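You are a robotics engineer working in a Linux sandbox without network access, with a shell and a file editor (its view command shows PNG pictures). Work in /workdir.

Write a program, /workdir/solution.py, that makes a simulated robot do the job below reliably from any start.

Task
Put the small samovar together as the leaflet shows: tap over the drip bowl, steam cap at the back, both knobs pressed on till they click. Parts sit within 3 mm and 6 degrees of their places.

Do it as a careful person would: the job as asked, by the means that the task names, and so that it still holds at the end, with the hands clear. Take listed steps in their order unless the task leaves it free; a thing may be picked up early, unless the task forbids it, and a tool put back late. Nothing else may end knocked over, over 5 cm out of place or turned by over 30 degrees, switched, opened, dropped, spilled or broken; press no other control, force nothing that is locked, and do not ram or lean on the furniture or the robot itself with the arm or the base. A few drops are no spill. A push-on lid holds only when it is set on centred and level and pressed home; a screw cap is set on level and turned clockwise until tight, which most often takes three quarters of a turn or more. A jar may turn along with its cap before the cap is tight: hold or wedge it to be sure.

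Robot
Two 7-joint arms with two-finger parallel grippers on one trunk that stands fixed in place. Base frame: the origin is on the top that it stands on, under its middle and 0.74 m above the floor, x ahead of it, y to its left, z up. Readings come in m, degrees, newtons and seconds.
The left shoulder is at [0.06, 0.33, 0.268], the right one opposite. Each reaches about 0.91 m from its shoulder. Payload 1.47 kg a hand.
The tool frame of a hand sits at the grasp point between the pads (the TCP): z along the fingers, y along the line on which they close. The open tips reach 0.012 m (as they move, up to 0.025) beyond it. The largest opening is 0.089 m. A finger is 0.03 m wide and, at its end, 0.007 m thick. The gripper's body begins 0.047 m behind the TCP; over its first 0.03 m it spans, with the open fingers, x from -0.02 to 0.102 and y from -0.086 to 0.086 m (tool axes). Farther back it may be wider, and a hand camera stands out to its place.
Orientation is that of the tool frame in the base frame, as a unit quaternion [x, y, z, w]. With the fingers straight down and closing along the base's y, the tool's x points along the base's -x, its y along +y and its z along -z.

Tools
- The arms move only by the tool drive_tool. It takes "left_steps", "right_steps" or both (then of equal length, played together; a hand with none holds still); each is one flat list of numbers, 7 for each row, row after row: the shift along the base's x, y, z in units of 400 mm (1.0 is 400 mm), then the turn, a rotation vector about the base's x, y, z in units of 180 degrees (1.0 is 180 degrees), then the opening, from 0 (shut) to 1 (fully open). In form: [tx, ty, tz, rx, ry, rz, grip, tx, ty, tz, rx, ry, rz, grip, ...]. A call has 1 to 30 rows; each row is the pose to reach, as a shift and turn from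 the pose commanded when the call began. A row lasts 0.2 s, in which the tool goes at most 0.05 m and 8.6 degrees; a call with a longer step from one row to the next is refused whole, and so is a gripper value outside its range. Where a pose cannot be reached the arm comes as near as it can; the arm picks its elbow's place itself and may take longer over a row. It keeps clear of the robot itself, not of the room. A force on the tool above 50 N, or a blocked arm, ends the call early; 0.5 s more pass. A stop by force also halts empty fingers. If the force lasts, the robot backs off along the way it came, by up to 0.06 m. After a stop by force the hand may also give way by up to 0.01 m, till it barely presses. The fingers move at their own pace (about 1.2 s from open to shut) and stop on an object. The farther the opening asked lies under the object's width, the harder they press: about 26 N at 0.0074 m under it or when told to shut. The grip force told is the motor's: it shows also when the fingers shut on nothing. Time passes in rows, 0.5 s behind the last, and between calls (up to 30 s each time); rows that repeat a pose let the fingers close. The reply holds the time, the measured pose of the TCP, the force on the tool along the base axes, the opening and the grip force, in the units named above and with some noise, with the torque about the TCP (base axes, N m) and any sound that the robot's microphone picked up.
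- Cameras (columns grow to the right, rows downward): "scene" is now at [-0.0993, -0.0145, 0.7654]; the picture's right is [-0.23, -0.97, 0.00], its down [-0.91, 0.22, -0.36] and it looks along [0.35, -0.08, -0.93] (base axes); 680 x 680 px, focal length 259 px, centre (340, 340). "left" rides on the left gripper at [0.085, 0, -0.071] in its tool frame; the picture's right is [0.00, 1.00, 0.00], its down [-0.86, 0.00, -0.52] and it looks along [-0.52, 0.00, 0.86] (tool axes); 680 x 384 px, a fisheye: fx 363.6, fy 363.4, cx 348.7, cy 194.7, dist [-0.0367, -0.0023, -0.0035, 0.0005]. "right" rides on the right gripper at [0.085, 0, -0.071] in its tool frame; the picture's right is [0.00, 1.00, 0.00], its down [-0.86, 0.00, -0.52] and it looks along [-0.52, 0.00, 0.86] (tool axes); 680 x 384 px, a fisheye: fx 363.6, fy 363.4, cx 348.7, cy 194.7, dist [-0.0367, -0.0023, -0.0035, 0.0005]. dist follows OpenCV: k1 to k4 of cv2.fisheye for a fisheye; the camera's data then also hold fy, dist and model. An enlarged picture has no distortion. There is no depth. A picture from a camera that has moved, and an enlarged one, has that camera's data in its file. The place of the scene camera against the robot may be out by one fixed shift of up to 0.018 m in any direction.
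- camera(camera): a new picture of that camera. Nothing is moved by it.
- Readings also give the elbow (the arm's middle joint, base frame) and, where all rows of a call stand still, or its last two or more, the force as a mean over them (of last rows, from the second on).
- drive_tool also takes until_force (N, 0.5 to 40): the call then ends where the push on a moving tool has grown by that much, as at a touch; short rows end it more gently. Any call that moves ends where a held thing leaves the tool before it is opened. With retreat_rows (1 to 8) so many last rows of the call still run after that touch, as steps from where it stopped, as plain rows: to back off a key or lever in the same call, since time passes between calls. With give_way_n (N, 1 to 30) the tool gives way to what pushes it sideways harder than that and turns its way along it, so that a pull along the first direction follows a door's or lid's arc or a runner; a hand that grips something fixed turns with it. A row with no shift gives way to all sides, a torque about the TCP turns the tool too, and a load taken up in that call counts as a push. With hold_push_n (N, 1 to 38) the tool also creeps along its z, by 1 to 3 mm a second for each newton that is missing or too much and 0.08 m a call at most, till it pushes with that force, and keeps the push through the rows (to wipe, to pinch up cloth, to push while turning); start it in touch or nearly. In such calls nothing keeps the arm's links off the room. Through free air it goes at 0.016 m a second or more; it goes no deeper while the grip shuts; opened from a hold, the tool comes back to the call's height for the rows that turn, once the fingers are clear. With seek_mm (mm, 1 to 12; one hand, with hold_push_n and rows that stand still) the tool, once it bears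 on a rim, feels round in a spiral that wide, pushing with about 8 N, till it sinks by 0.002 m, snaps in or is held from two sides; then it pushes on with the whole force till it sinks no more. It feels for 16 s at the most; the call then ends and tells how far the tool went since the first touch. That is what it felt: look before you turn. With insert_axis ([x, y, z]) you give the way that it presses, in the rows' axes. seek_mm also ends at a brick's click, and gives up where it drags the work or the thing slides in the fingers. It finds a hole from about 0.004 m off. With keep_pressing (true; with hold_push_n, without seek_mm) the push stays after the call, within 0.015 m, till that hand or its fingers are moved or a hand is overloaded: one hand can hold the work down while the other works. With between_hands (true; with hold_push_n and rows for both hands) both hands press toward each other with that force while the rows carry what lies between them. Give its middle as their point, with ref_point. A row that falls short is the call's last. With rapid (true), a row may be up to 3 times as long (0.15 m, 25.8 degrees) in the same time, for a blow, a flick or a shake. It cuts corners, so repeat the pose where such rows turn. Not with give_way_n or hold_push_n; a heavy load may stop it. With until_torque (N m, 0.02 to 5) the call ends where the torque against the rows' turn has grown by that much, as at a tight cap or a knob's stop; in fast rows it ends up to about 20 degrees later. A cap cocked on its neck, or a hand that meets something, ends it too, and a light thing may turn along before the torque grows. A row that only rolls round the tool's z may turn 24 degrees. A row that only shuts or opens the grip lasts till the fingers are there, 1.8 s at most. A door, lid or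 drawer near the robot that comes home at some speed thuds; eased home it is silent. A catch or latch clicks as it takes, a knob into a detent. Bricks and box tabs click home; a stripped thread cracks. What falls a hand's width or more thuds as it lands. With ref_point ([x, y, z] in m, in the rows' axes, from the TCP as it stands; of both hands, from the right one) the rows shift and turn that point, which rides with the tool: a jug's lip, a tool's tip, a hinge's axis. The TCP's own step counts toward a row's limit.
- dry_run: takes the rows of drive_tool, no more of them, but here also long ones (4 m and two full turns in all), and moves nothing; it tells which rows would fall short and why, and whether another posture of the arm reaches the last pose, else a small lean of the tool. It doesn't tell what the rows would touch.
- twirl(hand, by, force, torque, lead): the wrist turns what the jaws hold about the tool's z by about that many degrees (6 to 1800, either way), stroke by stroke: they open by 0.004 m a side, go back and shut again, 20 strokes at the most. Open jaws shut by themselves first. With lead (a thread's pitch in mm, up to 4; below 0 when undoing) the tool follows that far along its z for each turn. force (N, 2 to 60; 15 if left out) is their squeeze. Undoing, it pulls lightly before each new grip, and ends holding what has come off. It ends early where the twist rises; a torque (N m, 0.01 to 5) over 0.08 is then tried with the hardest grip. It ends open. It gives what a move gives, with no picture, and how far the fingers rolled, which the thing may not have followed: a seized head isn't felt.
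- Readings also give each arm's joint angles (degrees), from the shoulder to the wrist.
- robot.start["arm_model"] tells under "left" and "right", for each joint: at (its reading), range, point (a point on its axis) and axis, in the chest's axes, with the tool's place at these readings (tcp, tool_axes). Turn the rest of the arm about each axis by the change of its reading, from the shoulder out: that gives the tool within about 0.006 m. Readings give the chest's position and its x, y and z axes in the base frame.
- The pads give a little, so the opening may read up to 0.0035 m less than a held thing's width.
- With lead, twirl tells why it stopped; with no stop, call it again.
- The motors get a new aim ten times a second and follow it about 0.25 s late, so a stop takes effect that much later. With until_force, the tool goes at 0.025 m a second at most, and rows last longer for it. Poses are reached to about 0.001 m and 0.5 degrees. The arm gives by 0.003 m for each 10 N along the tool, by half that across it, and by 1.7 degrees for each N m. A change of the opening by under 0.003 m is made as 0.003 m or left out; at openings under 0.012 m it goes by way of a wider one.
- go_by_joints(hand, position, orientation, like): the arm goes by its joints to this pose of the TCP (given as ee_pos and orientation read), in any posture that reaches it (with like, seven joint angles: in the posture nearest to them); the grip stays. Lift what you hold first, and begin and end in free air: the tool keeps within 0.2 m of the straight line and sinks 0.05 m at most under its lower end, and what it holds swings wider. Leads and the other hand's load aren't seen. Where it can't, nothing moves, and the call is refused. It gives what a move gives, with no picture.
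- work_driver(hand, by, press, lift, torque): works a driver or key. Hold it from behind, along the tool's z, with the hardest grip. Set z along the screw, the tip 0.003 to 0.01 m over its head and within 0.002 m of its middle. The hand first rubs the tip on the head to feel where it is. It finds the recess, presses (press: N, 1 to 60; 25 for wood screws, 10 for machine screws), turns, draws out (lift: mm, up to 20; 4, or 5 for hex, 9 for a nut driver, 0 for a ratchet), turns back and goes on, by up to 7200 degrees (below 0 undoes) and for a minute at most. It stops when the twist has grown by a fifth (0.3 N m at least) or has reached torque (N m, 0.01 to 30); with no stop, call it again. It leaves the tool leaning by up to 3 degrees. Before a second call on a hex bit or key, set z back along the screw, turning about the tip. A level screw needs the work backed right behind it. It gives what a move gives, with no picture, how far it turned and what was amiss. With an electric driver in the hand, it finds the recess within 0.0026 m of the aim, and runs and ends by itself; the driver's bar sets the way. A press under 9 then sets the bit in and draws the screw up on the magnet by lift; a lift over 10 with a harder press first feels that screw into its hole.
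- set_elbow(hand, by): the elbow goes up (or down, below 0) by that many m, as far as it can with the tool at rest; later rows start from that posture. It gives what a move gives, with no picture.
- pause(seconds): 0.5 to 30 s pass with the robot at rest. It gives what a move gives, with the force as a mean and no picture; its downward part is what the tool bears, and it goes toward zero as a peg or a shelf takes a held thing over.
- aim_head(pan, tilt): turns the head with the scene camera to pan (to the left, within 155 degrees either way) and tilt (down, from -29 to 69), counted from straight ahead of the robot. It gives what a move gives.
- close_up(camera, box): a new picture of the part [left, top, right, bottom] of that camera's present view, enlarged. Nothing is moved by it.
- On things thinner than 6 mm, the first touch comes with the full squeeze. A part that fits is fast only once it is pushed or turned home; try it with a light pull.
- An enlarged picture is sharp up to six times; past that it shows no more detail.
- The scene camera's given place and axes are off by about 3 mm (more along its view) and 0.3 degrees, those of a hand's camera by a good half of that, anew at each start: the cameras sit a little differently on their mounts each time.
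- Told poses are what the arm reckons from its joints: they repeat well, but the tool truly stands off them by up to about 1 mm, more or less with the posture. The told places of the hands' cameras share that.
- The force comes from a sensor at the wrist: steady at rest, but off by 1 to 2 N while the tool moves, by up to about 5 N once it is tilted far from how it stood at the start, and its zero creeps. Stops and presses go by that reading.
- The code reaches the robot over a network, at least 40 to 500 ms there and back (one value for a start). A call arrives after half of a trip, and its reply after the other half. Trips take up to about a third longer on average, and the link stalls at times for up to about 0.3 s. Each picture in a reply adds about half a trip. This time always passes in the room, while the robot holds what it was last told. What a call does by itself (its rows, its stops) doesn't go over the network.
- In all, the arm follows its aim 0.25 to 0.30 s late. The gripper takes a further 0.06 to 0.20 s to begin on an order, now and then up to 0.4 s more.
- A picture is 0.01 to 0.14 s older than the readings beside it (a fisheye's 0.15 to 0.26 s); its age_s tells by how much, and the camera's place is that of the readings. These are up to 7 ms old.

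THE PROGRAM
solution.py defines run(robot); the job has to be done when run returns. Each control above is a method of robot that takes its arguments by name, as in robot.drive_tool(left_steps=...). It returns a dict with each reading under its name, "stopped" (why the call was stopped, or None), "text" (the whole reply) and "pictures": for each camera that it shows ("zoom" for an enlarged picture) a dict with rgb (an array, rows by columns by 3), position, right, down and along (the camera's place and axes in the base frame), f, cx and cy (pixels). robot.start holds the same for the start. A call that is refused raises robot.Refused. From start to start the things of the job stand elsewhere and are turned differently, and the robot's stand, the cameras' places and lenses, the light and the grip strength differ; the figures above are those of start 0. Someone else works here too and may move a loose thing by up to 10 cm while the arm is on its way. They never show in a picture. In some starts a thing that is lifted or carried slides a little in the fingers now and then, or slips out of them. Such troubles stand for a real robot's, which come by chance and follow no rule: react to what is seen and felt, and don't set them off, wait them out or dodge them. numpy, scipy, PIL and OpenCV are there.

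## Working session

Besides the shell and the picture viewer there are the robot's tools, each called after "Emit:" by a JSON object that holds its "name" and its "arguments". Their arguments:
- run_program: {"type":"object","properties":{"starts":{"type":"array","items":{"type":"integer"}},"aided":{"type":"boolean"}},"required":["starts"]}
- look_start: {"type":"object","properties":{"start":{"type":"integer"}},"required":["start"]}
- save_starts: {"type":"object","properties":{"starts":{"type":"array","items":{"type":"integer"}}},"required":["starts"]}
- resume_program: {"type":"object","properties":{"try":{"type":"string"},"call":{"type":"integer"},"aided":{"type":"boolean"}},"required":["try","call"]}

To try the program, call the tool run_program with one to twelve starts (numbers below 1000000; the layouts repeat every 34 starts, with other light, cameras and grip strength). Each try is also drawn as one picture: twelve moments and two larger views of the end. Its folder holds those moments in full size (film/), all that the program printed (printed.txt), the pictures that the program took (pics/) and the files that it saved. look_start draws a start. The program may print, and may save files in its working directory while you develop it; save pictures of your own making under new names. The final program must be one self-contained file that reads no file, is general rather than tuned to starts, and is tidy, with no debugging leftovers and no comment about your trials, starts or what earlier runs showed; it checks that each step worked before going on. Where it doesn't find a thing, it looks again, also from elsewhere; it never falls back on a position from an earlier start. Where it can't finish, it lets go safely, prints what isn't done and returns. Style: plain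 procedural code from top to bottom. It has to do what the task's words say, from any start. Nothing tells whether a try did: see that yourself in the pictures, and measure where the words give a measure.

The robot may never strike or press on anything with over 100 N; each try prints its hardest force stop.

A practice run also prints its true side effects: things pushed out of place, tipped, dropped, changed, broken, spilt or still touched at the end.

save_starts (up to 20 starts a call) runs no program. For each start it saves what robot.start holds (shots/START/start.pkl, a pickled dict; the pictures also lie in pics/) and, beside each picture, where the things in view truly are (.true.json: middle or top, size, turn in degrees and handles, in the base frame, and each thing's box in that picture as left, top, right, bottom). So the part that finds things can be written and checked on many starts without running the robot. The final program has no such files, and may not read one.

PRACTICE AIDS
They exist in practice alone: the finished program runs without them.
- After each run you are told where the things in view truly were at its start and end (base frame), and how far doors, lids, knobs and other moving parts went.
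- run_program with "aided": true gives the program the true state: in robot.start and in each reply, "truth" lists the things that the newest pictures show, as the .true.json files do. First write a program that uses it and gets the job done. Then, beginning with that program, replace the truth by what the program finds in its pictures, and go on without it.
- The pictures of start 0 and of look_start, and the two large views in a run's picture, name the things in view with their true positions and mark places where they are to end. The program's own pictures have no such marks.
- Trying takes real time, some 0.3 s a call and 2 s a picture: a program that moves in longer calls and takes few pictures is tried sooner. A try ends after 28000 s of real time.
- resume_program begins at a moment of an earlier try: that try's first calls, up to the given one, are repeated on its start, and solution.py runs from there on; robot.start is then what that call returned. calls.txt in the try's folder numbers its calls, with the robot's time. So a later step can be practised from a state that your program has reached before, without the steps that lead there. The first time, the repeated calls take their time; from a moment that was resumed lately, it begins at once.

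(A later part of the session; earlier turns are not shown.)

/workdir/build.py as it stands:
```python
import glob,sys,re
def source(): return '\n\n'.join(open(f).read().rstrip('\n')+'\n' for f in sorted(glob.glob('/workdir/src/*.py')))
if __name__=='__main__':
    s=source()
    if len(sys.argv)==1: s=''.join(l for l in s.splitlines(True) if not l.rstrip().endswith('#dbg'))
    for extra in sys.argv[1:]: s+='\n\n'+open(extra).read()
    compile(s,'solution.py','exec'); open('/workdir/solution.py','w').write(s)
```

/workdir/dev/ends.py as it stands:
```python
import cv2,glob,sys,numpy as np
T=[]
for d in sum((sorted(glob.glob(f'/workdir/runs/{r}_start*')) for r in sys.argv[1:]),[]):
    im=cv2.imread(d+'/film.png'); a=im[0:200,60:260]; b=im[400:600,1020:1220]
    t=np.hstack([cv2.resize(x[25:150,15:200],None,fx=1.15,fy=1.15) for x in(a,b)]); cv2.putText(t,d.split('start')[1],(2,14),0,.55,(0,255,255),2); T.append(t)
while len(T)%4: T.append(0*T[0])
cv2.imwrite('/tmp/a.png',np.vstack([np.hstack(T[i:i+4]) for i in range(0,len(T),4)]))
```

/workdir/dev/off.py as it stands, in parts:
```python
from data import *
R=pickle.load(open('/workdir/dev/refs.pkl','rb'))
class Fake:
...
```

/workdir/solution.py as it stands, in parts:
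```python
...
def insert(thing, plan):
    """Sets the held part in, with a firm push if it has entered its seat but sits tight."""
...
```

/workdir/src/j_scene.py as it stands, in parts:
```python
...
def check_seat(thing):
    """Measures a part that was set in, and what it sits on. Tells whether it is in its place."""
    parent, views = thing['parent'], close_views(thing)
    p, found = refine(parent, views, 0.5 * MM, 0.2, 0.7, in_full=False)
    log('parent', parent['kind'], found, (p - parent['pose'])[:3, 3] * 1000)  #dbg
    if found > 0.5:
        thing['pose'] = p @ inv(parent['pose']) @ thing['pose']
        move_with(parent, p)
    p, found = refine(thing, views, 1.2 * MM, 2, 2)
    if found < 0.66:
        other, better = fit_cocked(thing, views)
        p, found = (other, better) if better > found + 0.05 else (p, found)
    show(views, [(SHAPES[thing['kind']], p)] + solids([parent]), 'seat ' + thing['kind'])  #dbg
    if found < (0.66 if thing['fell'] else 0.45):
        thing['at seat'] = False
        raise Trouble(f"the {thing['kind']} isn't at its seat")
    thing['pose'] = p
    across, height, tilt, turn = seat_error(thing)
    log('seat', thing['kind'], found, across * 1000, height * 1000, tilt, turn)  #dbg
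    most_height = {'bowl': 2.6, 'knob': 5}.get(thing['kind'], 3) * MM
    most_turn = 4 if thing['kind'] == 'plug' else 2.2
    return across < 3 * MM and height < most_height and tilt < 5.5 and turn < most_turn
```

```bash
cd /workdir && python - <<'E'
import sys
sys.path.insert(0,'/workdir/dev')
s=open('src/j_scene.py').read()
old="p, found = (other, better) if better > found + 0.05 else (p, found)"
new="p, found = (other, better) if better > max(found + 0.05, 0.63) else (p, found)"
assert s.count(old)==1
open('src/j_scene.py','w').write(s.replace(old,new))
E
python build.py dev/x_dbg.py; python build.py; wc -l solution.py; grep -nE "dbg|log\(|show\(|open\(|truth|pickle" solution.py; awk 'length>100' solution.py | wc -l; python -m pyflakes solution.py 2>&1 | head; python -c "import solution"; sed -n 1,420p solution.py
```

```text
2330 solution.py
490:    red, green, blue = np.log(view['image'] + 10).transpose(2, 0, 1)
0
python3.13: No module named pyflakes
"""Puts the small samovar together as its leaflet shows.

Every part has a measured shape model. The models are fitted to the pictures of the hand
cameras, grasps and arm paths are planned against them, and each part is set in by touch.
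Lengths are in metres and angles in degrees unless a name says otherwise. A pose is a 4 x 4
matrix. A part's own z is its axis, with z = 0 at its underside; the tap points along its -y.
"""
import numpy as np
import cv2
from scipy.spatial import ConvexHull, cKDTree
from scipy.spatial.transform import Rotation

MM = 0.001
UP = np.array([0.0, 0.0, 1.0])
HANDS = ('left', 'right')
RNG = np.random.default_rng(1)


# ---------------------------------------------------------------- geometry

def unit(v):
    v = np.asarray(v, float)
    return v / (np.linalg.norm(v, axis=-1, keepdims=True) + 1e-12)


def norm(v):
    return np.linalg.norm(v, axis=-1)


def rot(vector):
    """Rotation matrices of rotation vectors in radians."""
    return Rotation.from_rotvec(np.asarray(vector, float)).as_matrix()


def rotvec(matrix):
    return Rotation.from_matrix(matrix).as_rotvec()


def about(axis, degrees):
    return rot(np.radians(np.asarray(degrees, float))[..., None] * np.asarray(axis, float))


def pose(place=(0, 0, 0), turn=np.eye(3)):
    place, turn = np.asarray(place, float), np.asarray(turn, float)
    out = np.zeros(np.broadcast_shapes(place.shape[:-1], turn.shape[:-2]) + (4, 4))
    out[..., :3, :3], out[..., :3, 3], out[..., 3, 3] = turn, place, 1
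    return out


def inv(p):
    return np.linalg.inv(p)


def carry(p, points):
    """Points (n, 3) taken into the frame or frames p."""
    return np.asarray(points, float) @ np.swapaxes(p[..., :3, :3], -1, -2) + p[..., None, :3, 3]


def spot(p, point):
    return p[..., :3, :3] @ np.asarray(point, float) + p[..., :3, 3]


def shifted(p, by):
    return pose(p[..., :3, 3] + by, p[..., :3, :3])


def angle(a, b):
    return np.degrees(np.arccos(np.clip(np.sum(unit(a) * unit(b), -1), -1, 1)))


def turn_between(a, b):
    return np.degrees(norm(rotvec(a[..., :3, :3] @ np.swapaxes(b[..., :3, :3], -1, -2))))


def swing(a, b):
    """The smallest rotation that takes direction a to direction b."""
    a, b = unit(a), unit(b)
    return rot(unit(np.cross(a, b + [1e-7, 2e-7, 0])) * np.radians(angle(a, b))[..., None])


def heading(p):
    return np.degrees(np.arctan2(p[1, 0] - p[0, 1], p[0, 0] + p[1, 1]))


def wrap(degrees, period=360):
    return (degrees + period / 2) % period - period / 2


def sphere_points(count):
    i = np.arange(count) + 0.5
    z, a = 1 - 2 * i / count, i * np.pi * (3 - 5 ** 0.5)
    return np.stack([np.sqrt(1 - z * z) * np.cos(a), np.sqrt(1 - z * z) * np.sin(a), z], 1)


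def grid(*ranges):
    return np.stack(np.meshgrid(*ranges, indexing='ij'), -1).reshape(-1, len(ranges))


# ---------------------------------------------------------------- shapes (given in mm)

BRASS, COPPER, BLACK, OTHER, BOARD, PAPER = range(6)


def lathe(stuff, profile, at=(0, 0, 0), axis=UP):
    """A turned piece; its (radius, height) outline runs out along the bottom and then up.

    stuff is given once, or for each stretch of the outline.
    """
    return dict(stuff=np.broadcast_to(stuff, len(profile) - 1), profile=np.array(profile) * MM,
                frame=pose(np.array(at) * MM, swing(UP, axis)))


def rod(stuff, a, b, radius):
    d = np.subtract(b, a)
    return lathe(stuff, [(0, 0), (radius, 0), (radius, norm(d)), (0, norm(d))], a, d)


def block(stuff, corners):
    """A convex piece."""
    return dict(stuff=stuff, corners=np.array(corners, float) * MM)


def box(stuff, xs, ys, zs):
    return block(stuff, grid(xs, ys, zs))


def disc_points(radius, y, heights):
    return [(radius * np.cos(a), y + radius * np.sin(a), z) for z in heights
            for a in np.linspace(0, 2 * np.pi, 36, endpoint=False)]


def plate(half, round_off, top, length, ys):
    """Corners of a finger's plate, which ends top short of the tip."""
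    return [(s * x, y, -z) for s in (-1, 1) for y in ys
            for x, z in ((half, length), (half, top + round_off), (half - round_off, top))]


def lathe_edges(piece, step):
    """Rows of point, tangent and the two face normals along a turned piece's rims."""
    profile, frame = piece['profile'], piece['frame']
    side = unit(np.diff(profile, axis=0))[:, ::-1] * [1, -1]
    closed = np.allclose(profile[0], profile[-1])
    rows = []
    for i in range(0 if closed else 1, len(profile) - 1):
        r, z = profile[i]
        a = np.linspace(0, 2 * np.pi, max(16, int(2 * np.pi * r / step)), endpoint=False)
        out = np.stack([np.cos(a), np.sin(a), 0 * a], 1)
        normals = [out * n[0] + UP * n[1] for n in (side[i - 1], side[i])]
        rows.append(np.stack([out * r + UP * z, np.cross(UP, out)] + normals, 1))
    rows = np.concatenate(rows) @ frame[:3, :3].T
    rows[:, 0] += frame[:3, 3]
    return rows


def block_edges(hull, step):
    rows = []
    for i, near in enumerate(hull.neighbors):
        for j in near[near > i]:
            normals = hull.equations[[i, j], :3]
            if angle(*normals) > 1:
                a, b = hull.points[np.intersect1d(hull.simplices[i], hull.simplices[j])]
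                count = max(1, round(norm(b - a) / step))
                rows += [[a + (b - a) * (k + 0.5) / count, unit(b - a), *normals]
                         for k in range(count)]
    return np.array(rows)


def piece_skin(piece, step):
    """Points that cover a piece's surface about one step apart."""
    points = []
    if 'profile' in piece:
        for p, q in zip(piece['profile'], piece['profile'][1:]):
            for r, z in np.linspace(p, q, int(norm(q - p) / step) + 2):
                a = np.linspace(0, 2 * np.pi, int(2 * np.pi * r / step) + 2)[1:]
                points.append(np.stack([r * np.cos(a), r * np.sin(a), z + 0 * a], 1))
        return carry(piece['frame'], np.concatenate(points))
    for a, b, c in piece['corners'][ConvexHull(piece['corners']).simplices]:
        w = grid(*[np.linspace(0, 1, int(norm(d) / step * 1.5) + 2) for d in (b - a, c - a)])
        points.append(a + w[w.sum(1) < 1.001] @ [b - a, c - a])
    return np.concatenate(points)


def make_shape(pieces, step=1.0, skin_step=2.5):
    """Everything that fitting and planning need of a thing made of pieces."""
    cones, blocks, edges = [], [], []
    for piece in pieces:
        if 'profile' in piece:
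            frame, profile = piece['frame'], piece['profile']
            for (r0, z0), (r1, z1), stuff in zip(profile, profile[1:], piece['stuff']):
                rise = z1 - z0 if abs(z1 - z0) > 2e-5 else 2e-5
                cones.append([*spot(frame, [0, 0, z0]), *frame[:3, 2], r0, r1 - r0, rise, stuff])
            edges.append(lathe_edges(piece, step * MM))
        else:
            hull = ConvexHull(piece['corners'])
            blocks.append((np.unique(hull.equations.round(7), axis=0), piece['stuff']))
            edges.append(block_edges(hull, step * MM))
    skin = np.concatenate([piece_skin(piece, skin_step * MM) for piece in pieces])
    skin = skin[np.unique(np.round(skin / (0.6 * skin_step * MM)), axis=0, return_index=True)[1]]
    middle = np.array([0, 0, (skin[:, 2].min() + skin[:, 2].max()) / 2])
    radius = norm(skin - middle).max()
    cells = np.floor((skin - middle) / (radius / 3.5))
    cells = np.unique(cells, axis=0, return_inverse=True)[1].ravel()
    groups = [skin[cells == k] for k in range(cells.max() + 1)]
    balls = np.array([[*g.mean(0), norm(g - g.mean(0)).max()] for g in groups])
    return dict(pieces=pieces, cones=np.array(cones).reshape(-1, 10), blocks=blocks,
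                edges=np.concatenate(edges), step=step * MM, skin=skin, middle=middle,
                hull=skin[ConvexHull(skin).vertices], radius=radius, balls=balls)


def cast(shape, start, way):
    """How far rays go till they meet a shape (inf if never), and what stuff they meet."""
    start, way = np.broadcast_arrays(start, way)
    far, stuff = np.full(len(start), np.inf), np.full(len(start), OTHER)
    cones = shape['cones']
    if len(cones):
        base, axis, (r0, flare, rise) = cones[:, :3], cones[:, 3:6], cones[:, 6:9].T
        z, dz = start @ axis.T - np.sum(base * axis, 1), way @ axis.T
        pp = np.sum(start ** 2, 1)[:, None] - 2 * start @ base.T + np.sum(base ** 2, 1)
        pw = np.sum(start * way, 1)[:, None] - way @ base.T
        r, dr = r0 + flare / rise * z, flare / rise * dz
        a, b, c = 1 - dz * dz - dr * dr + 1e-12, pw - z * dz - r * dr, pp - z * z - r * r
        root = b * b - a * c
        for sign in (-1, 1):
            t = (sign * np.sqrt(np.abs(root)) - b) / a
            share = (z + t * dz) / rise
            t = np.where((root > 0) & (t > 0) & (share >= 0) & (share <= 1), t, np.inf)
            stuff = np.where(t.min(1) < far, cones[t.argmin(1), 9].astype(int), stuff)
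            far = np.minimum(far, t.min(1))
    for planes, kind in shape['blocks']:
        slope = way @ planes[:, :3].T + 1e-12
        t = -(start @ planes[:, :3].T + planes[:, 3]) / slope
        enter = np.maximum(np.where(slope < 0, t, -np.inf).max(1), 0)
        hit = (enter < np.where(slope > 0, t, np.inf).min(1)) & (enter < far)
        far, stuff = np.where(hit, enter, far), np.where(hit, kind, stuff)
    return far, stuff


def outline(shape, eye):
    """Points and tangents of the edges of a shape that show from the eye, in its own frame."""
    point, tangent, n1, n2 = shape['edges'].transpose(1, 0, 2)
    face1, face2 = (np.sum(n * (eye - point), 1) > 0 for n in (n1, n2))
    keep = (face1 != face2) | (face1 & (np.sum(n1 * n2, 1) < 0.75))
    rows = [np.stack([point, tangent, unit(n1 + n2)], 1)[keep]]
    for *frame, r0, flare, rise, _ in shape['cones']:
        base, axis = np.array(frame[:3]), np.array(frame[3:])
        height = (eye - base) @ axis
        out = eye - base - height * axis
        cos = (r0 + flare / rise * height) / (norm(out) + 1e-9)
        if abs(cos) < 1 and rise > 0.3 * shape['step']:
            count = max(1, round(np.hypot(flare, rise) / shape['step']))
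            share = (np.arange(count)[:, None] + 0.5) / count
            for sign in (-1, 1):
                way = unit(out) * cos + sign * np.cross(axis, unit(out)) * np.sqrt(1 - cos * cos)
                line = way * flare + axis * rise
                rows.append(np.stack(np.broadcast_arrays(
                    base + way * r0 + share * line, unit(line),
                    unit(way * rise - axis * flare)), 1))
    point, tangent, normal = np.concatenate(rows).transpose(1, 0, 2)
    free = np.isinf(cast(shape, point + 0.15 * MM * normal, unit(eye - point))[0])
    return point[free], tangent[free]


TAP, BOWL_AT, STUD = 84, 96, 43
KEYED = {'foot': 360, 'tank': 360, 'cover': 360, 'plug': 180}
PIECES = {
    'foot': [
        block(BRASS, disc_points(70.6, 0, (1.6, 7.6)) + disc_points(32.6, -BOWL_AT, (1.6, 7.6))),
        lathe(BRASS, [(51, 7.6), (49.8, 7.6), (49.8, 11.6), (31.2, 18.3), (31.2, 52.5), (33, 60),
                      (26.9, 60), (26.9, 34.3), (0, 34.3)]),
        lathe(BRASS, [(23, 7.6), (21.4, 7.6), (21.4, 11), (18.6, 11), (18.6, 7.6), (17, 7.6)],
              (0, -BOWL_AT, 0))],
    'grate': [
        lathe(BLACK, [(0, 0), (24.7, 0), (24.7, 4.85), (3.9, 4.85), (3.9, 20), (7.4, 21.85),
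                      (7.4, 31.6), (6.85, 33.5), (0, 33.5)])],
    'bowl': [
        lathe(COPPER, [(0, 0), (17.7, 0), (17.5, 7), (25.6, 15.2), (27.8, 29.2), (26.6, 30.2),
                       (24, 17), (15.4, 3.5), (0, 3.5)])],
    'tank': [
        lathe([BRASS] * 9 + [OTHER] * 3 + [COPPER] * 3,
              [(17, 0), (24.5, 0), (26, 1.5), (26, 11), (36, 11), (52.3, 31.2), (57.9, 55),
               (58.1, 83), (55, 112), (50.75, 112), (53, 65), (49, 32.2), (19.45, 32.2),
               (19.45, 160), (17.5, 160), (17, 0)]),
        lathe(BRASS, [(0, 23), (3.9, 23), (9.1, 32), (10, 54.1), (6.05, 54.1), (6.05, 33), (0, 33)],
              (0, -TAP, 0)),
        rod(BRASS, (0, -56, 38.2), (0, -75, 38.2), 5),
        rod(BRASS, (0, -93, 37), (0, -101, 34.5), 3.35),
        rod(BRASS, (0, -101, 34.5), (0, -101.9, 16.3), 3.35)]
    + [rod(OTHER, (s * 75.95, -14, 97.1), (s * 75.95, 14, 97.1), 5.55) for s in (-1, 1)]
    + [rod(BRASS, (s * a, y, p), (s * b, y, q), 2.2) for s in (-1, 1) for y in (-16, 16)
       for a, p, b, q in ((57, 81, 73.4, 86), (73.4, 86, 75.5, 100))],
    'plug': [
        lathe(BRASS, [(0, 0), (3.8, 0), (4.9, 1.5), (4.9, 20.5), (7.9, 20.5), (7.9, 23.45), (4, 26),
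                      (0, 26)]),
        block(BRASS, [(s * x, y, z) for s in (-1, 1) for y in (-2.27, 2.27)
                      for x, z in ((3.8, 24.7), (13.4, 37.6), (9.9, 47.9), (0, 54))])],
    'cover': [
        lathe(BRASS, [(21.1, 0), (48.5, 0), (50, 1.5), (50, 6.2), (56.9, 6.2), (56.9, 9.25),
                      (29.7, 9.25), (27, 13), (27, 28.3), (21.1, 28.3), (21.1, 0)]),
        lathe(COPPER, [(4.9, 9), (4.9, 20), (3.75, 21.25), (0, 21.25)], (0, STUD, 0))]
    + [lathe(BRASS, [(2.95, 9), (2.95, 19.2), (1.9, 20.25), (0, 20.25)], (s * STUD, 0, 0))
       for s in (-1, 1)],
    'cap': [
        lathe(COPPER, [(0, 12), (5.3, 12), (5.3, 1), (6.25, 0), (8.9, 0), (8.9, 15.6), (2.9, 20),
                       (3.5, 22.7), (3, 23.7), (0, 23.7)])],
    'knob': [
        lathe(BLACK, [(0, 11), (3.2, 11), (3.2, 0.8), (4, 0), (6.95, 0), (7.4, 9.9), (9.55, 13.55),
                      (9, 22.4), (5, 24.8), (0, 25)])],
    'crown': [
        lathe(BRASS, [(20.8, 0), (26, 0), (24.7, 13.2), (26.5, 30.2), (29.55, 39.8), (26.95, 39.8),
                      (23.45, 28), (21.7, 12.8), (20.8, 12.8), (20.8, 0)])],
    'damper': [
        lathe([COPPER] * 7 + [BLACK] * 5,
              [(0, 0), (14.5, 0), (15.6, 1), (15.6, 8.1), (19.85, 8.1), (19.85, 10.1), (3.95, 15.1),
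               (3.95, 23.7), (5.3, 23.7), (8.85, 26.9), (8.85, 37.85), (7.15, 39.9), (0, 39.9)])],
    'tank board': [
        box(BOARD, (-130, 130), (-150, 150), (0, 9)),
        lathe(BOARD, [(35, 9), (35, 22), (28, 22), (28, 9)], (0, 65, 0))],
    'parts board': [
        box(BOARD, (-130, 130), (-150, 150), (0, 9)),
        lathe(BOARD, [(13, 9), (13, 30), (6, 30), (6, 9)], (90, 100, 0))],
    'leaflet': [
        block(PAPER, [(x, y + d, z) for x in (-210, 210) for d in (0, 4)
                      for y, z in ((-96.5, 0), (52, 265))]),
        box(PAPER, (-210, 210), (-94, 96.5), (0, 3))],
    'finger': [
        block(OTHER, plate(14.6, 1.9, 1.1, 38, (0, 1.8))),
        block(OTHER, plate(15.95, 2.15, 0.5, 40, (1.8, 6.9))),
        box(OTHER, (-8.1, 8.1), (6.9, 13.7), (-40, -11.9))],
}
EDGE_STEP = {'foot': 3.0, 'tank': 2.5, 'cover': 2.0, 'bowl': 1.5, 'crown': 1.5, 'grate': 1.2,
             'tank board': 4.0, 'parts board': 4.0, 'leaflet': 7.0}
SHAPES = {kind: make_shape(pieces, EDGE_STEP.get(kind, 0.8), 7.0 if kind == 'leaflet' else 2.5)
          for kind, pieces in PIECES.items()}


# ---------------------------------------------------------------- pictures and edge fitting

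def make_view(picture, mend=np.eye(4), hides=(), balls=np.zeros((0, 4))):
    """A picture with its camera's pose, moved by mend, and the things and balls in its way."""
    axes = Rotation.from_matrix(np.array([picture[k] for k in ('right', 'down', 'along')]).T)
    view = dict(picture, camera=mend @ pose(picture['position'], axes.as_matrix()))
    view['image'] = cv2.GaussianBlur(picture['rgb'].astype(np.float32), (0, 0), 0.9)
    view.update(hides=list(hides), balls=balls)
    return view


def project(view, points):
    p = (np.asarray(points, float) - view['camera'][:3, 3]) @ view['camera'][:3, :3]
    if view.get('model') == 'fisheye':
        r = np.hypot(p[..., 0], p[..., 1]) + 1e-12
        t = np.minimum(np.arctan2(r, p[..., 2]), 1.5)
        scale = t * np.polyval([*view['dist'][::-1], 1], t * t) / r
    else:
        scale = 1 / np.maximum(p[..., 2], 1e-3)
    focal = np.array([view['f'], view.get('fy', view['f'])])
    return p[..., :2] * scale[..., None] * focal + [view['cx'] - 0.5, view['cy'] - 0.5]


def rays(view, pixels):
    focal = np.array([view['f'], view.get('fy', view['f'])])
    p = (np.asarray(pixels, float) - [view['cx'] - 0.5, view['cy'] - 0.5]) / focal
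    r = t = norm(p)[..., None] + 1e-12
    if view.get('model') == 'fisheye':
        for _ in range(6):
            t = r / np.polyval([*view['dist'][::-1], 1], t * t)
    else:
        t = np.arctan(r)
    return np.concatenate([p / r * np.sin(t), np.cos(t)], -1) @ view['camera'][:3, :3].T


def inside(view, pixels, margin=2):
    size = np.array(view['rgb'].shape[1::-1])
    return np.all((pixels >= margin) & (pixels <= size - 1 - margin), -1)


def sample(image, pixels):
    pixels = np.asarray(pixels, np.float32)
    return cv2.remap(image, pixels[..., 0], pixels[..., 1], cv2.INTER_LINEAR,
                     borderMode=cv2.BORDER_REPLICATE)


def hidden(points, eye, things):
    """Which points lie behind one of the things, given as (shape, pose), seen from the eye."""
    out = np.zeros(len(points), bool)
    for shape, p in things:
        local, local_eye = carry(inv(p), points), spot(inv(p), eye)
        way = unit(local - local_eye)
        near = np.flatnonzero(norm(np.cross(shape['middle'] - local_eye, way)) < shape['radius'])
        if len(near):
            out[near] |= cast(shape, local_eye, way[near])[0] < norm(local[near] - local_eye) - MM
    return out


def unseen(view, points, things=()):
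    """Which points the robot or one of the things hides in a view."""
    eye, balls = view['camera'][:3, 3], view['balls']
    along = unit(points - eye) @ (balls[:, :3] - eye).T
    behind = (norm(balls[:, :3] - eye) ** 2 - along ** 2 < balls[:, 3] ** 2) & (along > 0)
    behind &= along < norm(points - eye)[:, None]
    return behind.any(1) | hidden(points, eye, view['hides'] + list(things))


def edge_matches(view, things, pivot, reach, hides):
    """For the edges of things: how they move with a change of pose, and the near edges seen."""
    eye, rows = view['camera'][:3, 3], []
    for k, (shape, p) in enumerate(things):
        point, tangent = outline(shape, spot(inv(p), eye))
        point, tangent = carry(p, point), tangent @ p[:3, :3].T
        blocked = unseen(view, point, list(hides) + things[:k] + things[k + 1:])
        rows.append(np.stack([point, tangent], 1)[~blocked])
    point, tangent = np.concatenate(rows).transpose(1, 0, 2)
    pixel = project(view, point)
    keep = inside(view, pixel) & (norm(np.cross(tangent, unit(point - eye))) > 0.25)
    if keep.sum() < 8:
        return None
    point, tangent, pixel = point[keep], tangent[keep], pixel[keep]
    slope = np.stack([project(view, point + d * 1e-5) - pixel for d in np.eye(3)], 2) / 1e-5
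    along = unit(np.einsum('nij,nj->ni', slope, tangent))
    across = along[:, ::-1] * [1, -1]
    gain = np.einsum('ni,nij->nj', across, slope)
```

Emit:
{"name": "run_program", "arguments": {"starts": [31,32,33,81,83,84,85,86,87,88]}}

```text
start 31: the program ran to its end; ended at 1530 s after 972 calls; force stops 0; side effects: none; picture: runs/046_start31/film.png
truly, at the start (base frame, m): samovar foot middle [0.239, -0.165, 0.03], turned -126.0 degrees; samovar tank middle [0.365, 0.203, 0.089], turned 12.0 degrees; drip bowl middle [0.17, 0.147, 0.024], turned 45.0 degrees; fire grate middle [0.392, 0.041, 0.026], turned -62.0 degrees; tap plug middle [0.339, -0.576, 0.036], turned 72.0 degrees; samovar cover middle [0.367, -0.429, 0.024], turned -91.0 degrees; steam cap middle [0.408, -0.511, 0.021], turned -163.0 degrees; samovar crown middle [0.192, -0.33, 0.026], turned 175.0 degrees; flue damper middle [0.219, -0.57, 0.029], turned -47.0 degrees; cover knob middle [0.28, -0.31, 0.01], turned 95.0 degrees; cover knob middle [0.285, -0.491, 0.019], turned -22.0 degrees; samovar leaflet middle [0.584, -0.103, 0.133], turned -91.0 degrees; samovar tank board middle [0.31, 0.126, 0.011], turned -89.0 degrees
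truly, at the end (base frame, m): samovar foot middle [0.239, -0.165, 0.03], turned -126.0 degrees; samovar tank middle [0.243, -0.168, 0.128], turned -125.0 degrees; drip bowl middle [0.185, -0.126, 0.022], turned 116.0 degrees; tap plug middle [0.195, -0.133, 0.109], turned -125.0 degrees; samovar cover middle [0.264, -0.182, 0.168], turned -126.0 degrees; steam cap middle [0.299, -0.207, 0.177], turned 86.0 degrees; samovar crown middle [0.264, -0.181, 0.202], turned 20.0 degrees; flue damper middle [0.263, -0.182, 0.22], turned 8.0 degrees; cover knob middle [0.239, -0.217, 0.178], turned 66.0 degrees; cover knob middle [0.289, -0.147, 0.178], turned 120.0 degrees; samovar parts board middle [0.297, -0.473, 0.015], turned -91.0 degrees
the crown slipped out
the samovar is put together

start 32: the program ran to its end; ended at 1143 s after 820 calls; force stops 0; side effects: none; picture: runs/046_start32/film.png
truly, at the start (base frame, m): samovar foot middle [0.356, -0.233, 0.03], turned 75.0 degrees; samovar tank middle [0.601, 0.143, 0.058], turned 109.0 degrees; drip bowl middle [0.248, 0.179, 0.024], turned -146.0 degrees; fire grate middle [0.228, 0.033, 0.026], turned -65.0 degrees; tap plug middle [0.456, -0.571, 0.036], turned 170.0 degrees; samovar cover middle [0.43, -0.48, 0.024], turned -90.0 degrees; steam cap middle [0.448, -0.651, 0.021], turned -108.0 degrees; samovar crown middle [0.199, -0.459, 0.027], turned 47.0 degrees; flue damper middle [0.308, -0.554, 0.029], turned -43.0 degrees; cover knob middle [0.428, -0.395, 0.019], turned -31.0 degrees; cover knob middle [0.325, -0.495, 0.022], turned -90.0 degrees; samovar leaflet middle [0.63, -0.217, 0.133], turned -89.0 degrees; samovar tank board middle [0.348, 0.141, 0.011],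 turned -88.0 degrees; samovar parts board middle [0.36, -0.525, 0.015], turned -90.0 degrees
truly, at the end (base frame, m): samovar foot middle [0.356, -0.233, 0.03], turned 75.0 degrees; samovar tank middle [0.351, -0.231, 0.128], turned 74.0 degrees; drip bowl middle [0.421, -0.251, 0.022], turned 122.0 degrees; tap plug middle [0.409, -0.248, 0.109], turned 74.0 degrees; samovar cover middle [0.329, -0.225, 0.168], turned 73.0 degrees; steam cap middle [0.288, -0.212, 0.177], turned 116.0 degrees; samovar crown middle [0.329, -0.224, 0.202], turned -75.0 degrees; flue damper middle [0.328, -0.224, 0.22], turned 76.0 degrees; cover knob middle [0.341, -0.183, 0.178], turned -54.0 degrees; cover knob middle [0.316, -0.266, 0.178], turned -152.0 degrees
the samovar is put together

start 33: the program ran to its end; ended at 1182 s after 749 calls; force stops 0; side effects: none; picture: runs/046_start33/film.png
truly, at the start (base frame, m): samovar foot middle [0.38, -0.204, 0.03], turned -72.0 degrees; samovar tank middle [0.509, 0.151, 0.089], turned 119.0 degrees; drip bowl middle [0.219, 0.171, 0.024], turned 94.0 degrees; fire grate middle [0.197, -0.046, 0.023], turned -118.0 degrees; tap plug middle [0.516, -0.657, 0.027], turned 132.0 degrees; samovar cover middle [0.43, -0.48, 0.024], turned -90.0 degrees; steam cap middle [0.213, -0.612, 0.021], turned -27.0 degrees; samovar crown middle [0.203, -0.534, 0.028], turned 134.0 degrees; flue damper middle [0.328, -0.646, 0.029], turned -79.0 degrees; cover knob middle [0.29, -0.331, 0.01], turned 45.0 degrees; cover knob middle [0.32, -0.475, 0.018], turned -142.0 degrees; samovar tank board middle [0.357, 0.092, 0.011], turned -91.0 degrees; samovar leaflet middle [0.63, -0.237, 0.133], turned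 -88.0 degrees; samovar parts board middle [0.36, -0.525, 0.015], turned -90.0 degrees
truly, at the end (base frame, m): samovar foot middle [0.38, -0.204, 0.03], turned -72.0 degrees; samovar tank middle [0.384, -0.203, 0.128], turned -72.0 degrees; drip bowl middle [0.316, -0.224, 0.022], turned 22.0 degrees; tap plug middle [0.328, -0.221, 0.109], turned 108.0 degrees; samovar cover middle [0.407, -0.195, 0.168], turned -71.0 degrees; steam cap middle [0.448, -0.181, 0.177], turned 112.0 degrees; samovar crown middle [0.407, -0.195, 0.202], turned -70.0 degrees; flue damper middle [0.407, -0.194, 0.22], turned 104.0 degrees; cover knob middle [0.421, -0.235, 0.178], turned 107.0 degrees; cover knob middle [0.393, -0.154, 0.178], turned -79.0 degrees
the samovar is put together

start 81: the program ran to its end; ended at 1817 s after 1049 calls; force stops 0; side effects: none; picture: runs/046_start81/film.png
truly, at the start (base frame, m): samovar foot middle [0.355, -0.207, 0.03], turned 73.0 degrees; samovar tank middle [0.38, 0.163, 0.089], turned 2.0 degrees; drip bowl middle [0.195, 0.211, 0.02], turned -178.0 degrees; fire grate middle [0.221, 0.074, 0.026], turned -9.0 degrees; tap plug middle [0.323, -0.665, 0.027], turned -10.0 degrees; samovar cover middle [0.291, -0.384, 0.022], turned 96.0 degrees; steam cap middle [0.382, -0.63, 0.021], turned 45.0 degrees; samovar crown middle [0.24, -0.507, 0.029], turned 33.0 degrees; flue damper middle [0.231, -0.646, 0.029], turned -48.0 degrees; cover knob middle [0.197, -0.419, 0.012], turned 162.0 degrees; cover knob middle [0.324, -0.549, 0.019], turned -50.0 degrees; samovar tank board middle [0.333, 0.07, 0.011], turned -101.0 degrees; samovar leaflet middle [0.632, -0.193, 0.133], turned -92.0 degrees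; samovar parts board middle [0.36, -0.525, 0.015], turned -90.0 degrees
truly, at the end (base frame, m): samovar foot middle [0.355, -0.206, 0.03], turned 73.0 degrees; samovar tank middle [0.35, -0.205, 0.128], turned 72.0 degrees; drip bowl middle [0.421, -0.226, 0.022], turned 85.0 degrees; tap plug middle [0.407, -0.223, 0.109], turned -107.0 degrees; samovar cover middle [0.328, -0.197, 0.168], turned 72.0 degrees; steam cap middle [0.287, -0.184, 0.177], turned -48.0 degrees; samovar crown middle [0.327, -0.197, 0.202], turned 71.0 degrees; flue damper middle [0.327, -0.198, 0.22], turned -88.0 degrees; cover knob middle [0.341, -0.156, 0.178], turned -124.0 degrees; cover knob middle [0.315, -0.238, 0.178], turned -173.0 degrees
the left arm finds no way
the crown slipped out
the damper slipped out
the samovar is put together

start 83: the program ran to its end; ended at 1270 s after 826 calls; force stops 0; side effects: none; picture: runs/046_start83/film.png
truly, at the start (base frame, m): samovar foot middle [0.382, 0.057, 0.03], turned -32.0 degrees; samovar tank middle [0.374, 0.348, 0.089], turned 88.0 degrees; drip bowl middle [0.201, 0.52, 0.022], turned 53.0 degrees; fire grate middle [0.233, 0.431, 0.026], turned -19.0 degrees; tap plug middle [0.295, -0.263, 0.036], turned 69.0 degrees; samovar cover middle [0.415, -0.198, 0.024], turned 110.0 degrees; steam cap middle [0.368, -0.332, 0.021], turned 17.0 degrees; samovar crown middle [0.205, -0.186, 0.029], turned 65.0 degrees; flue damper middle [0.227, -0.362, 0.024], turned -28.0 degrees; cover knob middle [0.272, -0.162, 0.019], turned -33.0 degrees; cover knob middle [0.283, -0.219, 0.019], turned -87.0 degrees; samovar leaflet middle [0.622, 0.066, 0.133], turned -89.0 degrees; samovar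 parts board middle [0.349, -0.217, 0.015], turned -90.0 degrees; samovar tank board middle [0.342, 0.381, 0.011], turned -90.0 degrees
truly, at the end (base frame, m): samovar foot middle [0.382, 0.057, 0.03], turned -32.0 degrees; samovar tank middle [0.386, 0.062, 0.128], turned -33.0 degrees; drip bowl middle [0.347, 0.001, 0.022], turned -52.0 degrees; tap plug middle [0.354, 0.011, 0.109], turned -32.0 degrees; samovar cover middle [0.399, 0.082, 0.168], turned -32.0 degrees; steam cap middle [0.421, 0.118, 0.177], turned -30.0 degrees; samovar crown middle [0.399, 0.081, 0.202], turned 92.0 degrees; flue damper middle [0.399, 0.082, 0.22], turned 27.0 degrees; cover knob middle [0.435, 0.059, 0.178], turned 125.0 degrees; cover knob middle [0.362, 0.105, 0.178], turned 69.0 degrees
the samovar is put together

start 84: the program ran to its end; ended at 1365 s after 952 calls; force stops 1, the hardest at 50 N; side effects: none; picture: runs/046_start84/film.png
truly, at the start (base frame, m): samovar foot middle [0.235, 0.05, 0.03], turned 3.0 degrees; samovar tank middle [0.345, 0.318, 0.09], turned -92.0 degrees; drip bowl middle [0.258, 0.462, 0.021], turned -34.0 degrees; fire grate middle [0.169, 0.238, 0.026], turned 82.0 degrees; tap plug middle [0.375, -0.336, 0.036], turned -139.0 degrees; samovar cover middle [0.383, -0.23, 0.024], turned -90.0 degrees; steam cap middle [0.201, -0.396, 0.021], turned 14.0 degrees; samovar crown middle [0.173, -0.221, 0.029], turned 81.0 degrees; flue damper middle [0.461, -0.333, 0.029], turned -171.0 degrees; cover knob middle [0.278, -0.185, 0.022], turned -90.0 degrees; cover knob middle [0.246, -0.227, 0.019], turned 96.0 degrees; samovar leaflet middle [0.578, 0.035, 0.133], turned -90.0 degrees; samovar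 parts board middle [0.313, -0.275, 0.015], turned -90.0 degrees
truly, at the end (base frame, m): samovar foot middle [0.235, 0.05, 0.03], turned 3.0 degrees; samovar tank middle [0.234, 0.056, 0.128], turned 4.0 degrees; drip bowl middle [0.238, -0.017, 0.022], turned -80.0 degrees; tap plug middle [0.238, -0.004, 0.109], turned -176.0 degrees; samovar cover middle [0.232, 0.08, 0.168], turned 3.0 degrees; steam cap middle [0.23, 0.123, 0.177], turned -101.0 degrees; samovar crown middle [0.232, 0.08, 0.202], turned 115.0 degrees; flue damper middle [0.233, 0.079, 0.22], turned -150.0 degrees; cover knob middle [0.189, 0.077, 0.178], turned 173.0 degrees; cover knob middle [0.275, 0.082, 0.178], turned -7.0 degrees
the plug slipped out
the fingers met something beside the plug
the samovar is put together

start 85: the program ran to its end; ended at 1590 s after 972 calls; force stops 0; side effects: none; picture: runs/046_start85/film.png
truly, at the start (base frame, m): samovar foot middle [0.239, -0.168, 0.03], turned 8.0 degrees; samovar tank middle [0.328, 0.22, 0.089], turned 151.0 degrees; drip bowl middle [0.104, 0.169, 0.024], turned 41.0 degrees; fire grate middle [0.244, 0.002, 0.026], turned -163.0 degrees; tap plug middle [0.466, -0.517, 0.007], turned 68.0 degrees; samovar cover middle [0.33, -0.48, 0.024], turned -90.0 degrees; steam cap middle [0.357, -0.593, 0.021], turned 113.0 degrees; samovar crown middle [0.136, -0.609, 0.029], turned -129.0 degrees; flue damper middle [0.255, -0.648, 0.029], turned 180.0 degrees; cover knob middle [0.272, -0.355, 0.009], turned -169.0 degrees; cover knob middle [0.216, -0.556, 0.019], turned -9.0 degrees; samovar leaflet middle [0.528, -0.215, 0.133], turned -90.0 degrees; samovar tank board middle [0.247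, 0.107, 0.011], turned -87.0 degrees; samovar parts board middle [0.26, -0.525, 0.015], turned -90.0 degrees
truly, at the end (base frame, m): samovar foot middle [0.239, -0.168, 0.03], turned 8.0 degrees; samovar tank middle [0.238, -0.163, 0.128], turned 7.0 degrees; drip bowl middle [0.247, -0.234, 0.022], turned 52.0 degrees; tap plug middle [0.246, -0.222, 0.109], turned 7.0 degrees; samovar cover middle [0.236, -0.138, 0.168], turned 7.0 degrees; steam cap middle [0.231, -0.096, 0.177], turned 106.0 degrees; samovar crown middle [0.236, -0.138, 0.202], turned -3.0 degrees; flue damper middle [0.235, -0.138, 0.22], turned -8.0 degrees; cover knob middle [0.278, -0.133, 0.178], turned -144.0 degrees; cover knob middle [0.193, -0.143, 0.178], turned 100.0 degrees; samovar parts board middle [0.26, -0.525, 0.015], turned -90.0 degrees
the bowl may have been moved
the samovar is put together

start 86: the program ran to its end; ended at 1405 s after 832 calls; force stops 0; side effects: none; picture: runs/046_start86/film.png
truly, at the start (base frame, m): samovar foot middle [0.385, -0.179, 0.03], turned 160.0 degrees; samovar tank middle [0.597, 0.121, 0.066], turned 158.0 degrees; drip bowl middle [0.216, 0.133, 0.024], turned -100.0 degrees; fire grate middle [0.3, 0.188, 0.026], turned 96.0 degrees; tap plug middle [0.424, -0.362, 0.007], turned 152.0 degrees; samovar cover middle [0.416, -0.536, 0.024], turned -178.0 degrees; steam cap middle [0.316, -0.57, 0.021], turned -43.0 degrees; samovar crown middle [0.194, -0.46, 0.026], turned 40.0 degrees; flue damper middle [0.23, -0.659, 0.024], turned 48.0 degrees; cover knob middle [0.3, -0.368, 0.013], turned 79.0 degrees; cover knob middle [0.276, -0.504, 0.018], turned 107.0 degrees; samovar tank board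 middle [0.36, 0.095, 0.011], turned -90.0 degrees; samovar leaflet middle [0.634, -0.255, 0.133], turned -91.0 degrees
truly, at the end (base frame, m): samovar foot middle [0.385, -0.179, 0.03], turned 160.0 degrees; samovar tank middle [0.383, -0.184, 0.128], turned 160.0 degrees; drip bowl middle [0.41, -0.116, 0.022], turned -121.0 degrees; tap plug middle [0.403, -0.127, 0.109], turned -20.0 degrees; samovar cover middle [0.374, -0.206, 0.168], turned 160.0 degrees; steam cap middle [0.36, -0.246, 0.177], turned 11.0 degrees; samovar crown middle [0.375, -0.206, 0.202], turned -104.0 degrees; flue damper middle [0.376, -0.206, 0.22], turned 121.0 degrees; cover knob middle [0.334, -0.191, 0.178], turned 149.0 degrees; cover knob middle [0.414, -0.221, 0.178], turned -5.0 degrees
the samovar is put together

start 87: the program ran to its end; ended at 1691 s after 968 calls; force stops 0; side effects: none; picture: runs/046_start87/film.png
truly, at the start (base frame, m): samovar foot middle [0.218, -0.176, 0.03], turned 105.0 degrees; samovar tank middle [0.381, 0.175, 0.089], turned -150.0 degrees; drip bowl middle [0.107, 0.12, 0.024], turned -84.0 degrees; fire grate middle [0.147, -0.014, 0.026], turned 30.0 degrees; tap plug middle [0.292, -0.603, 0.036], turned 92.0 degrees; samovar cover middle [0.33, -0.48, 0.024], turned -90.0 degrees; steam cap middle [0.199, -0.582, 0.021], turned 71.0 degrees; samovar crown middle [0.162, -0.416, 0.029], turned 129.0 degrees; flue damper middle [0.278, -0.67, 0.024], turned -100.0 degrees; cover knob middle [0.156, -0.491, 0.019], turned 91.0 degrees; cover knob middle [0.085, -0.517, 0.009], turned 134.0 degrees; samovar leaflet middle [0.524, -0.176, 0.133], turned -90.0 degrees; samovar tank board middle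 [0.248, 0.117, 0.011], turned -85.0 degrees; samovar parts board middle [0.26, -0.525, 0.015], turned -90.0 degrees
truly, at the end (base frame, m): samovar foot middle [0.218, -0.176, 0.03], turned 105.0 degrees; samovar tank middle [0.212, -0.176, 0.128], turned 105.0 degrees; drip bowl middle [0.282, -0.157, 0.022], turned -160.0 degrees; tap plug middle [0.27, -0.161, 0.109], turned 106.0 degrees; samovar cover middle [0.189, -0.182, 0.168], turned 106.0 degrees; steam cap middle [0.147, -0.194, 0.177], turned -168.0 degrees; samovar crown middle [0.189, -0.182, 0.202], turned 100.0 degrees; flue damper middle [0.189, -0.182, 0.22], turned 69.0 degrees; cover knob middle [0.2, -0.223, 0.178], turned 24.0 degrees; cover knob middle [0.177, -0.141, 0.178], turned -50.0 degrees; samovar parts board middle [0.26, -0.525, 0.015], turned -90.0 degrees
the damper may have been moved
the samovar is put together

start 88: the program ran to its end; ended at 1735 s after 1167 calls; force stops 0; side effects: none; picture: runs/046_start88/film.png
truly, at the start (base frame, m): samovar foot middle [0.334, -0.203, 0.03], turned 121.0 degrees; samovar tank middle [0.428, 0.19, 0.089], turned 142.0 degrees; drip bowl middle [0.232, 0.102, 0.024], turned -103.0 degrees; fire grate middle [0.428, -0.015, 0.026], turned 119.0 degrees; tap plug middle [0.24, -0.5, 0.036], turned 56.0 degrees; samovar cover middle [0.402, -0.495, 0.024], turned -5.0 degrees; steam cap middle [0.254, -0.616, 0.021], turned 74.0 degrees; samovar crown middle [0.389, -0.667, 0.026], turned -4.0 degrees; flue damper middle [0.191, -0.608, 0.024], turned -38.0 degrees; cover knob middle [0.372, -0.347, 0.009], turned -109.0 degrees; cover knob middle [0.298, -0.539, 0.019], turned -17.0 degrees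; samovar leaflet middle [0.631, -0.152, 0.133], turned -89.0 degrees; samovar tank board middle [0.329, 0.091, 0.011], turned -79.0 degrees; samovar parts board middle [0.354, -0.525, 0.015], turned -89.0 degrees
truly, at the end (base frame, m): samovar foot middle [0.334, -0.203, 0.03], turned 121.0 degrees; samovar tank middle [0.33, -0.205, 0.128], turned 122.0 degrees; drip bowl middle [0.392, -0.167, 0.022], turned -42.0 degrees; tap plug middle [0.381, -0.174, 0.109], turned 122.0 degrees; samovar cover middle [0.31, -0.218, 0.168], turned 121.0 degrees; steam cap middle [0.274, -0.241, 0.177], turned -163.0 degrees; samovar crown middle [0.311, -0.218, 0.202], turned 57.0 degrees; flue damper middle [0.31, -0.217, 0.22], turned 122.0 degrees; cover knob middle [0.288, -0.181, 0.178], turned -155.0 degrees; cover knob middle [0.333, -0.255, 0.178], turned -5.0 degrees
the right arm was stopped: stopped in row 3 (right hand): the held thing left the tool; the commanded pose is now the measured one
the crown slipped out
the damper slipped out
the samovar is put together
```

```bash
cd /workdir && python dev/ends.py 046; ls runs/046_start84; grep -n -i "stop" runs/046_start84/calls.txt | grep -vi "until\|touch" | head; python - <<'E'
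import numpy as np
D={31:([.239,-.165,-126],[.243,-.168],[.185,-.126],[.195,-.133],[.264,-.182],[.299,-.207],[.264,-.181],[.263,-.182],[.239,-.217],[.289,-.147]),
32:([.356,-.233,75],[.351,-.231],[.421,-.251],[.409,-.248],[.329,-.225],[.288,-.212],[.329,-.224],[.328,-.224],[.341,-.183],[.316,-.266]),
33:([.38,-.204,-72],[.384,-.203],[.316,-.224],[.328,-.221],[.407,-.195],[.448,-.181],[.407,-.195],[.407,-.194],[.421,-.235],[.393,-.154]),
81:([.355,-.206,73],[.35,-.205],[.421,-.226],[.407,-.223],[.328,-.197],[.287,-.184],[.327,-.197],[.327,-.198],[.341,-.156],[.315,-.238]),
83:([.382,.057,-32],[.386,.062],[.347,.001],[.354,.011],[.399,.082],[.421,.118],[.399,.081],[.399,.082],[.435,.059],[.362,.105]),
84:([.235,.05,3],[.234,.056],[.238,-.017],[.238,-.004],[.232,.08],[.23,.123],[.232,.08],[.233,.079],[.189,.077],[.275,.082]),
85:([.239,-.168,8],[.238,-.163],[.247,-.234],[.246,-.222],[.236,-.138],[.231,-.096],[.236,-.138],[.235,-.138],[.278,-.133],[.193,-.143]),
86:([.385,-.179,160],[.383,-.184],[.41,-.116],[.403,-.127],[.374,-.206],[.36,-.246],[.375,-.206],[.376,-.206],[.334,-.191],[.414,-.221]),
87:([.218,-.176,105],[.212,-.176],[.282,-.157],[.27,-.161],[.189,-.182],[.147,-.194],[.189,-.182],[.189,-.182],[.2,-.223],[.177,-.141]),
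88:([.334,-.203,121],[.33,-.205],[.392,-.167],[.381,-.174],[.31,-.218],[.274,-.241],[.311,-.218],[.31,-.217],[.288,-.181],[.333,-.255])}
print('tank bowl plug cover cap crown damper knob knob (foot frame, mm)')
for k,v in D.items():
    a=np.radians(v[0][2]); R=np.array([[np.cos(a),np.sin(a)],[-np.sin(a),np.cos(a)]])
    print(k,' '.join('(%5.1f,%5.1f)'%tuple(R@(np.array(p)-v[0][:2])*1000) for p in v[1:]))
E
```

```text
calls.txt
film
film.png
pics
printed.txt
solution.py
tank bowl plug cover cap crown damper knob knob (foot frame, mm)
31 (  0.1,  5.0) (  0.2,-66.6) ( -0.0,-54.4) ( -0.9, 30.2) ( -1.3, 73.2) ( -1.8, 29.6) ( -0.4, 29.4) ( 42.1, 30.6) (-44.0, 29.9)
32 (  0.6,  5.3) ( -0.6,-67.4) ( -0.8,-55.1) (  0.7, 28.2) (  2.7, 71.1) (  1.7, 28.4) (  1.4, 29.4) ( 44.4, 27.4) (-42.2, 30.1)
33 (  0.3,  4.1) ( -0.8,-67.0) (  0.1,-54.7) ( -0.2, 28.5) ( -0.9, 71.8) ( -0.2, 28.5) ( -1.2, 28.8) ( 42.2, 29.4) (-43.5, 27.8)
81 ( -0.5,  5.1) (  0.2,-69.0) ( -1.1,-54.7) (  0.7, 28.5) (  1.2, 71.5) (  0.4, 29.4) ( -0.5, 29.1) ( 43.7, 28.0) (-42.3, 28.9)
83 (  0.7,  6.4) ( -0.0,-66.0) (  0.6,-53.8) (  1.2, 30.2) (  0.7, 72.4) (  1.7, 29.4) (  1.2, 30.2) ( 43.9, 29.8) (-42.4, 30.1)
84 ( -0.7,  6.0) ( -0.5,-67.1) (  0.2,-54.1) ( -1.4, 30.1) ( -1.2, 73.2) ( -1.4, 30.1) ( -0.5, 29.1) (-44.5, 29.4) ( 41.6, 29.9)
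85 ( -0.3,  5.1) ( -1.3,-66.5) ( -0.6,-54.4) (  1.2, 30.1) (  2.1, 72.4) (  1.2, 30.1) (  0.2, 30.3) ( 43.5, 29.2) (-42.1, 31.2)
86 (  0.2,  5.4) ( -1.9,-67.8) (  0.9,-55.0) (  1.1, 29.1) (  0.6, 71.5) (  0.2, 28.8) ( -0.8, 28.4) ( 43.8, 28.7) (-41.6, 29.5)
87 (  1.6,  5.8) (  1.8,-66.7) (  1.0,-54.1) (  1.7, 29.6) (  1.0, 73.2) (  1.7, 29.6) (  1.7, 29.6) (-40.7, 29.6) ( 44.4, 30.5)
88 (  0.3,  4.5) (  1.0,-68.3) (  0.7,-55.2) ( -0.5, 28.3) ( -1.7, 71.0) ( -1.0, 27.4) (  0.4, 27.8) ( 42.5, 28.1) (-44.1, 27.6)
```

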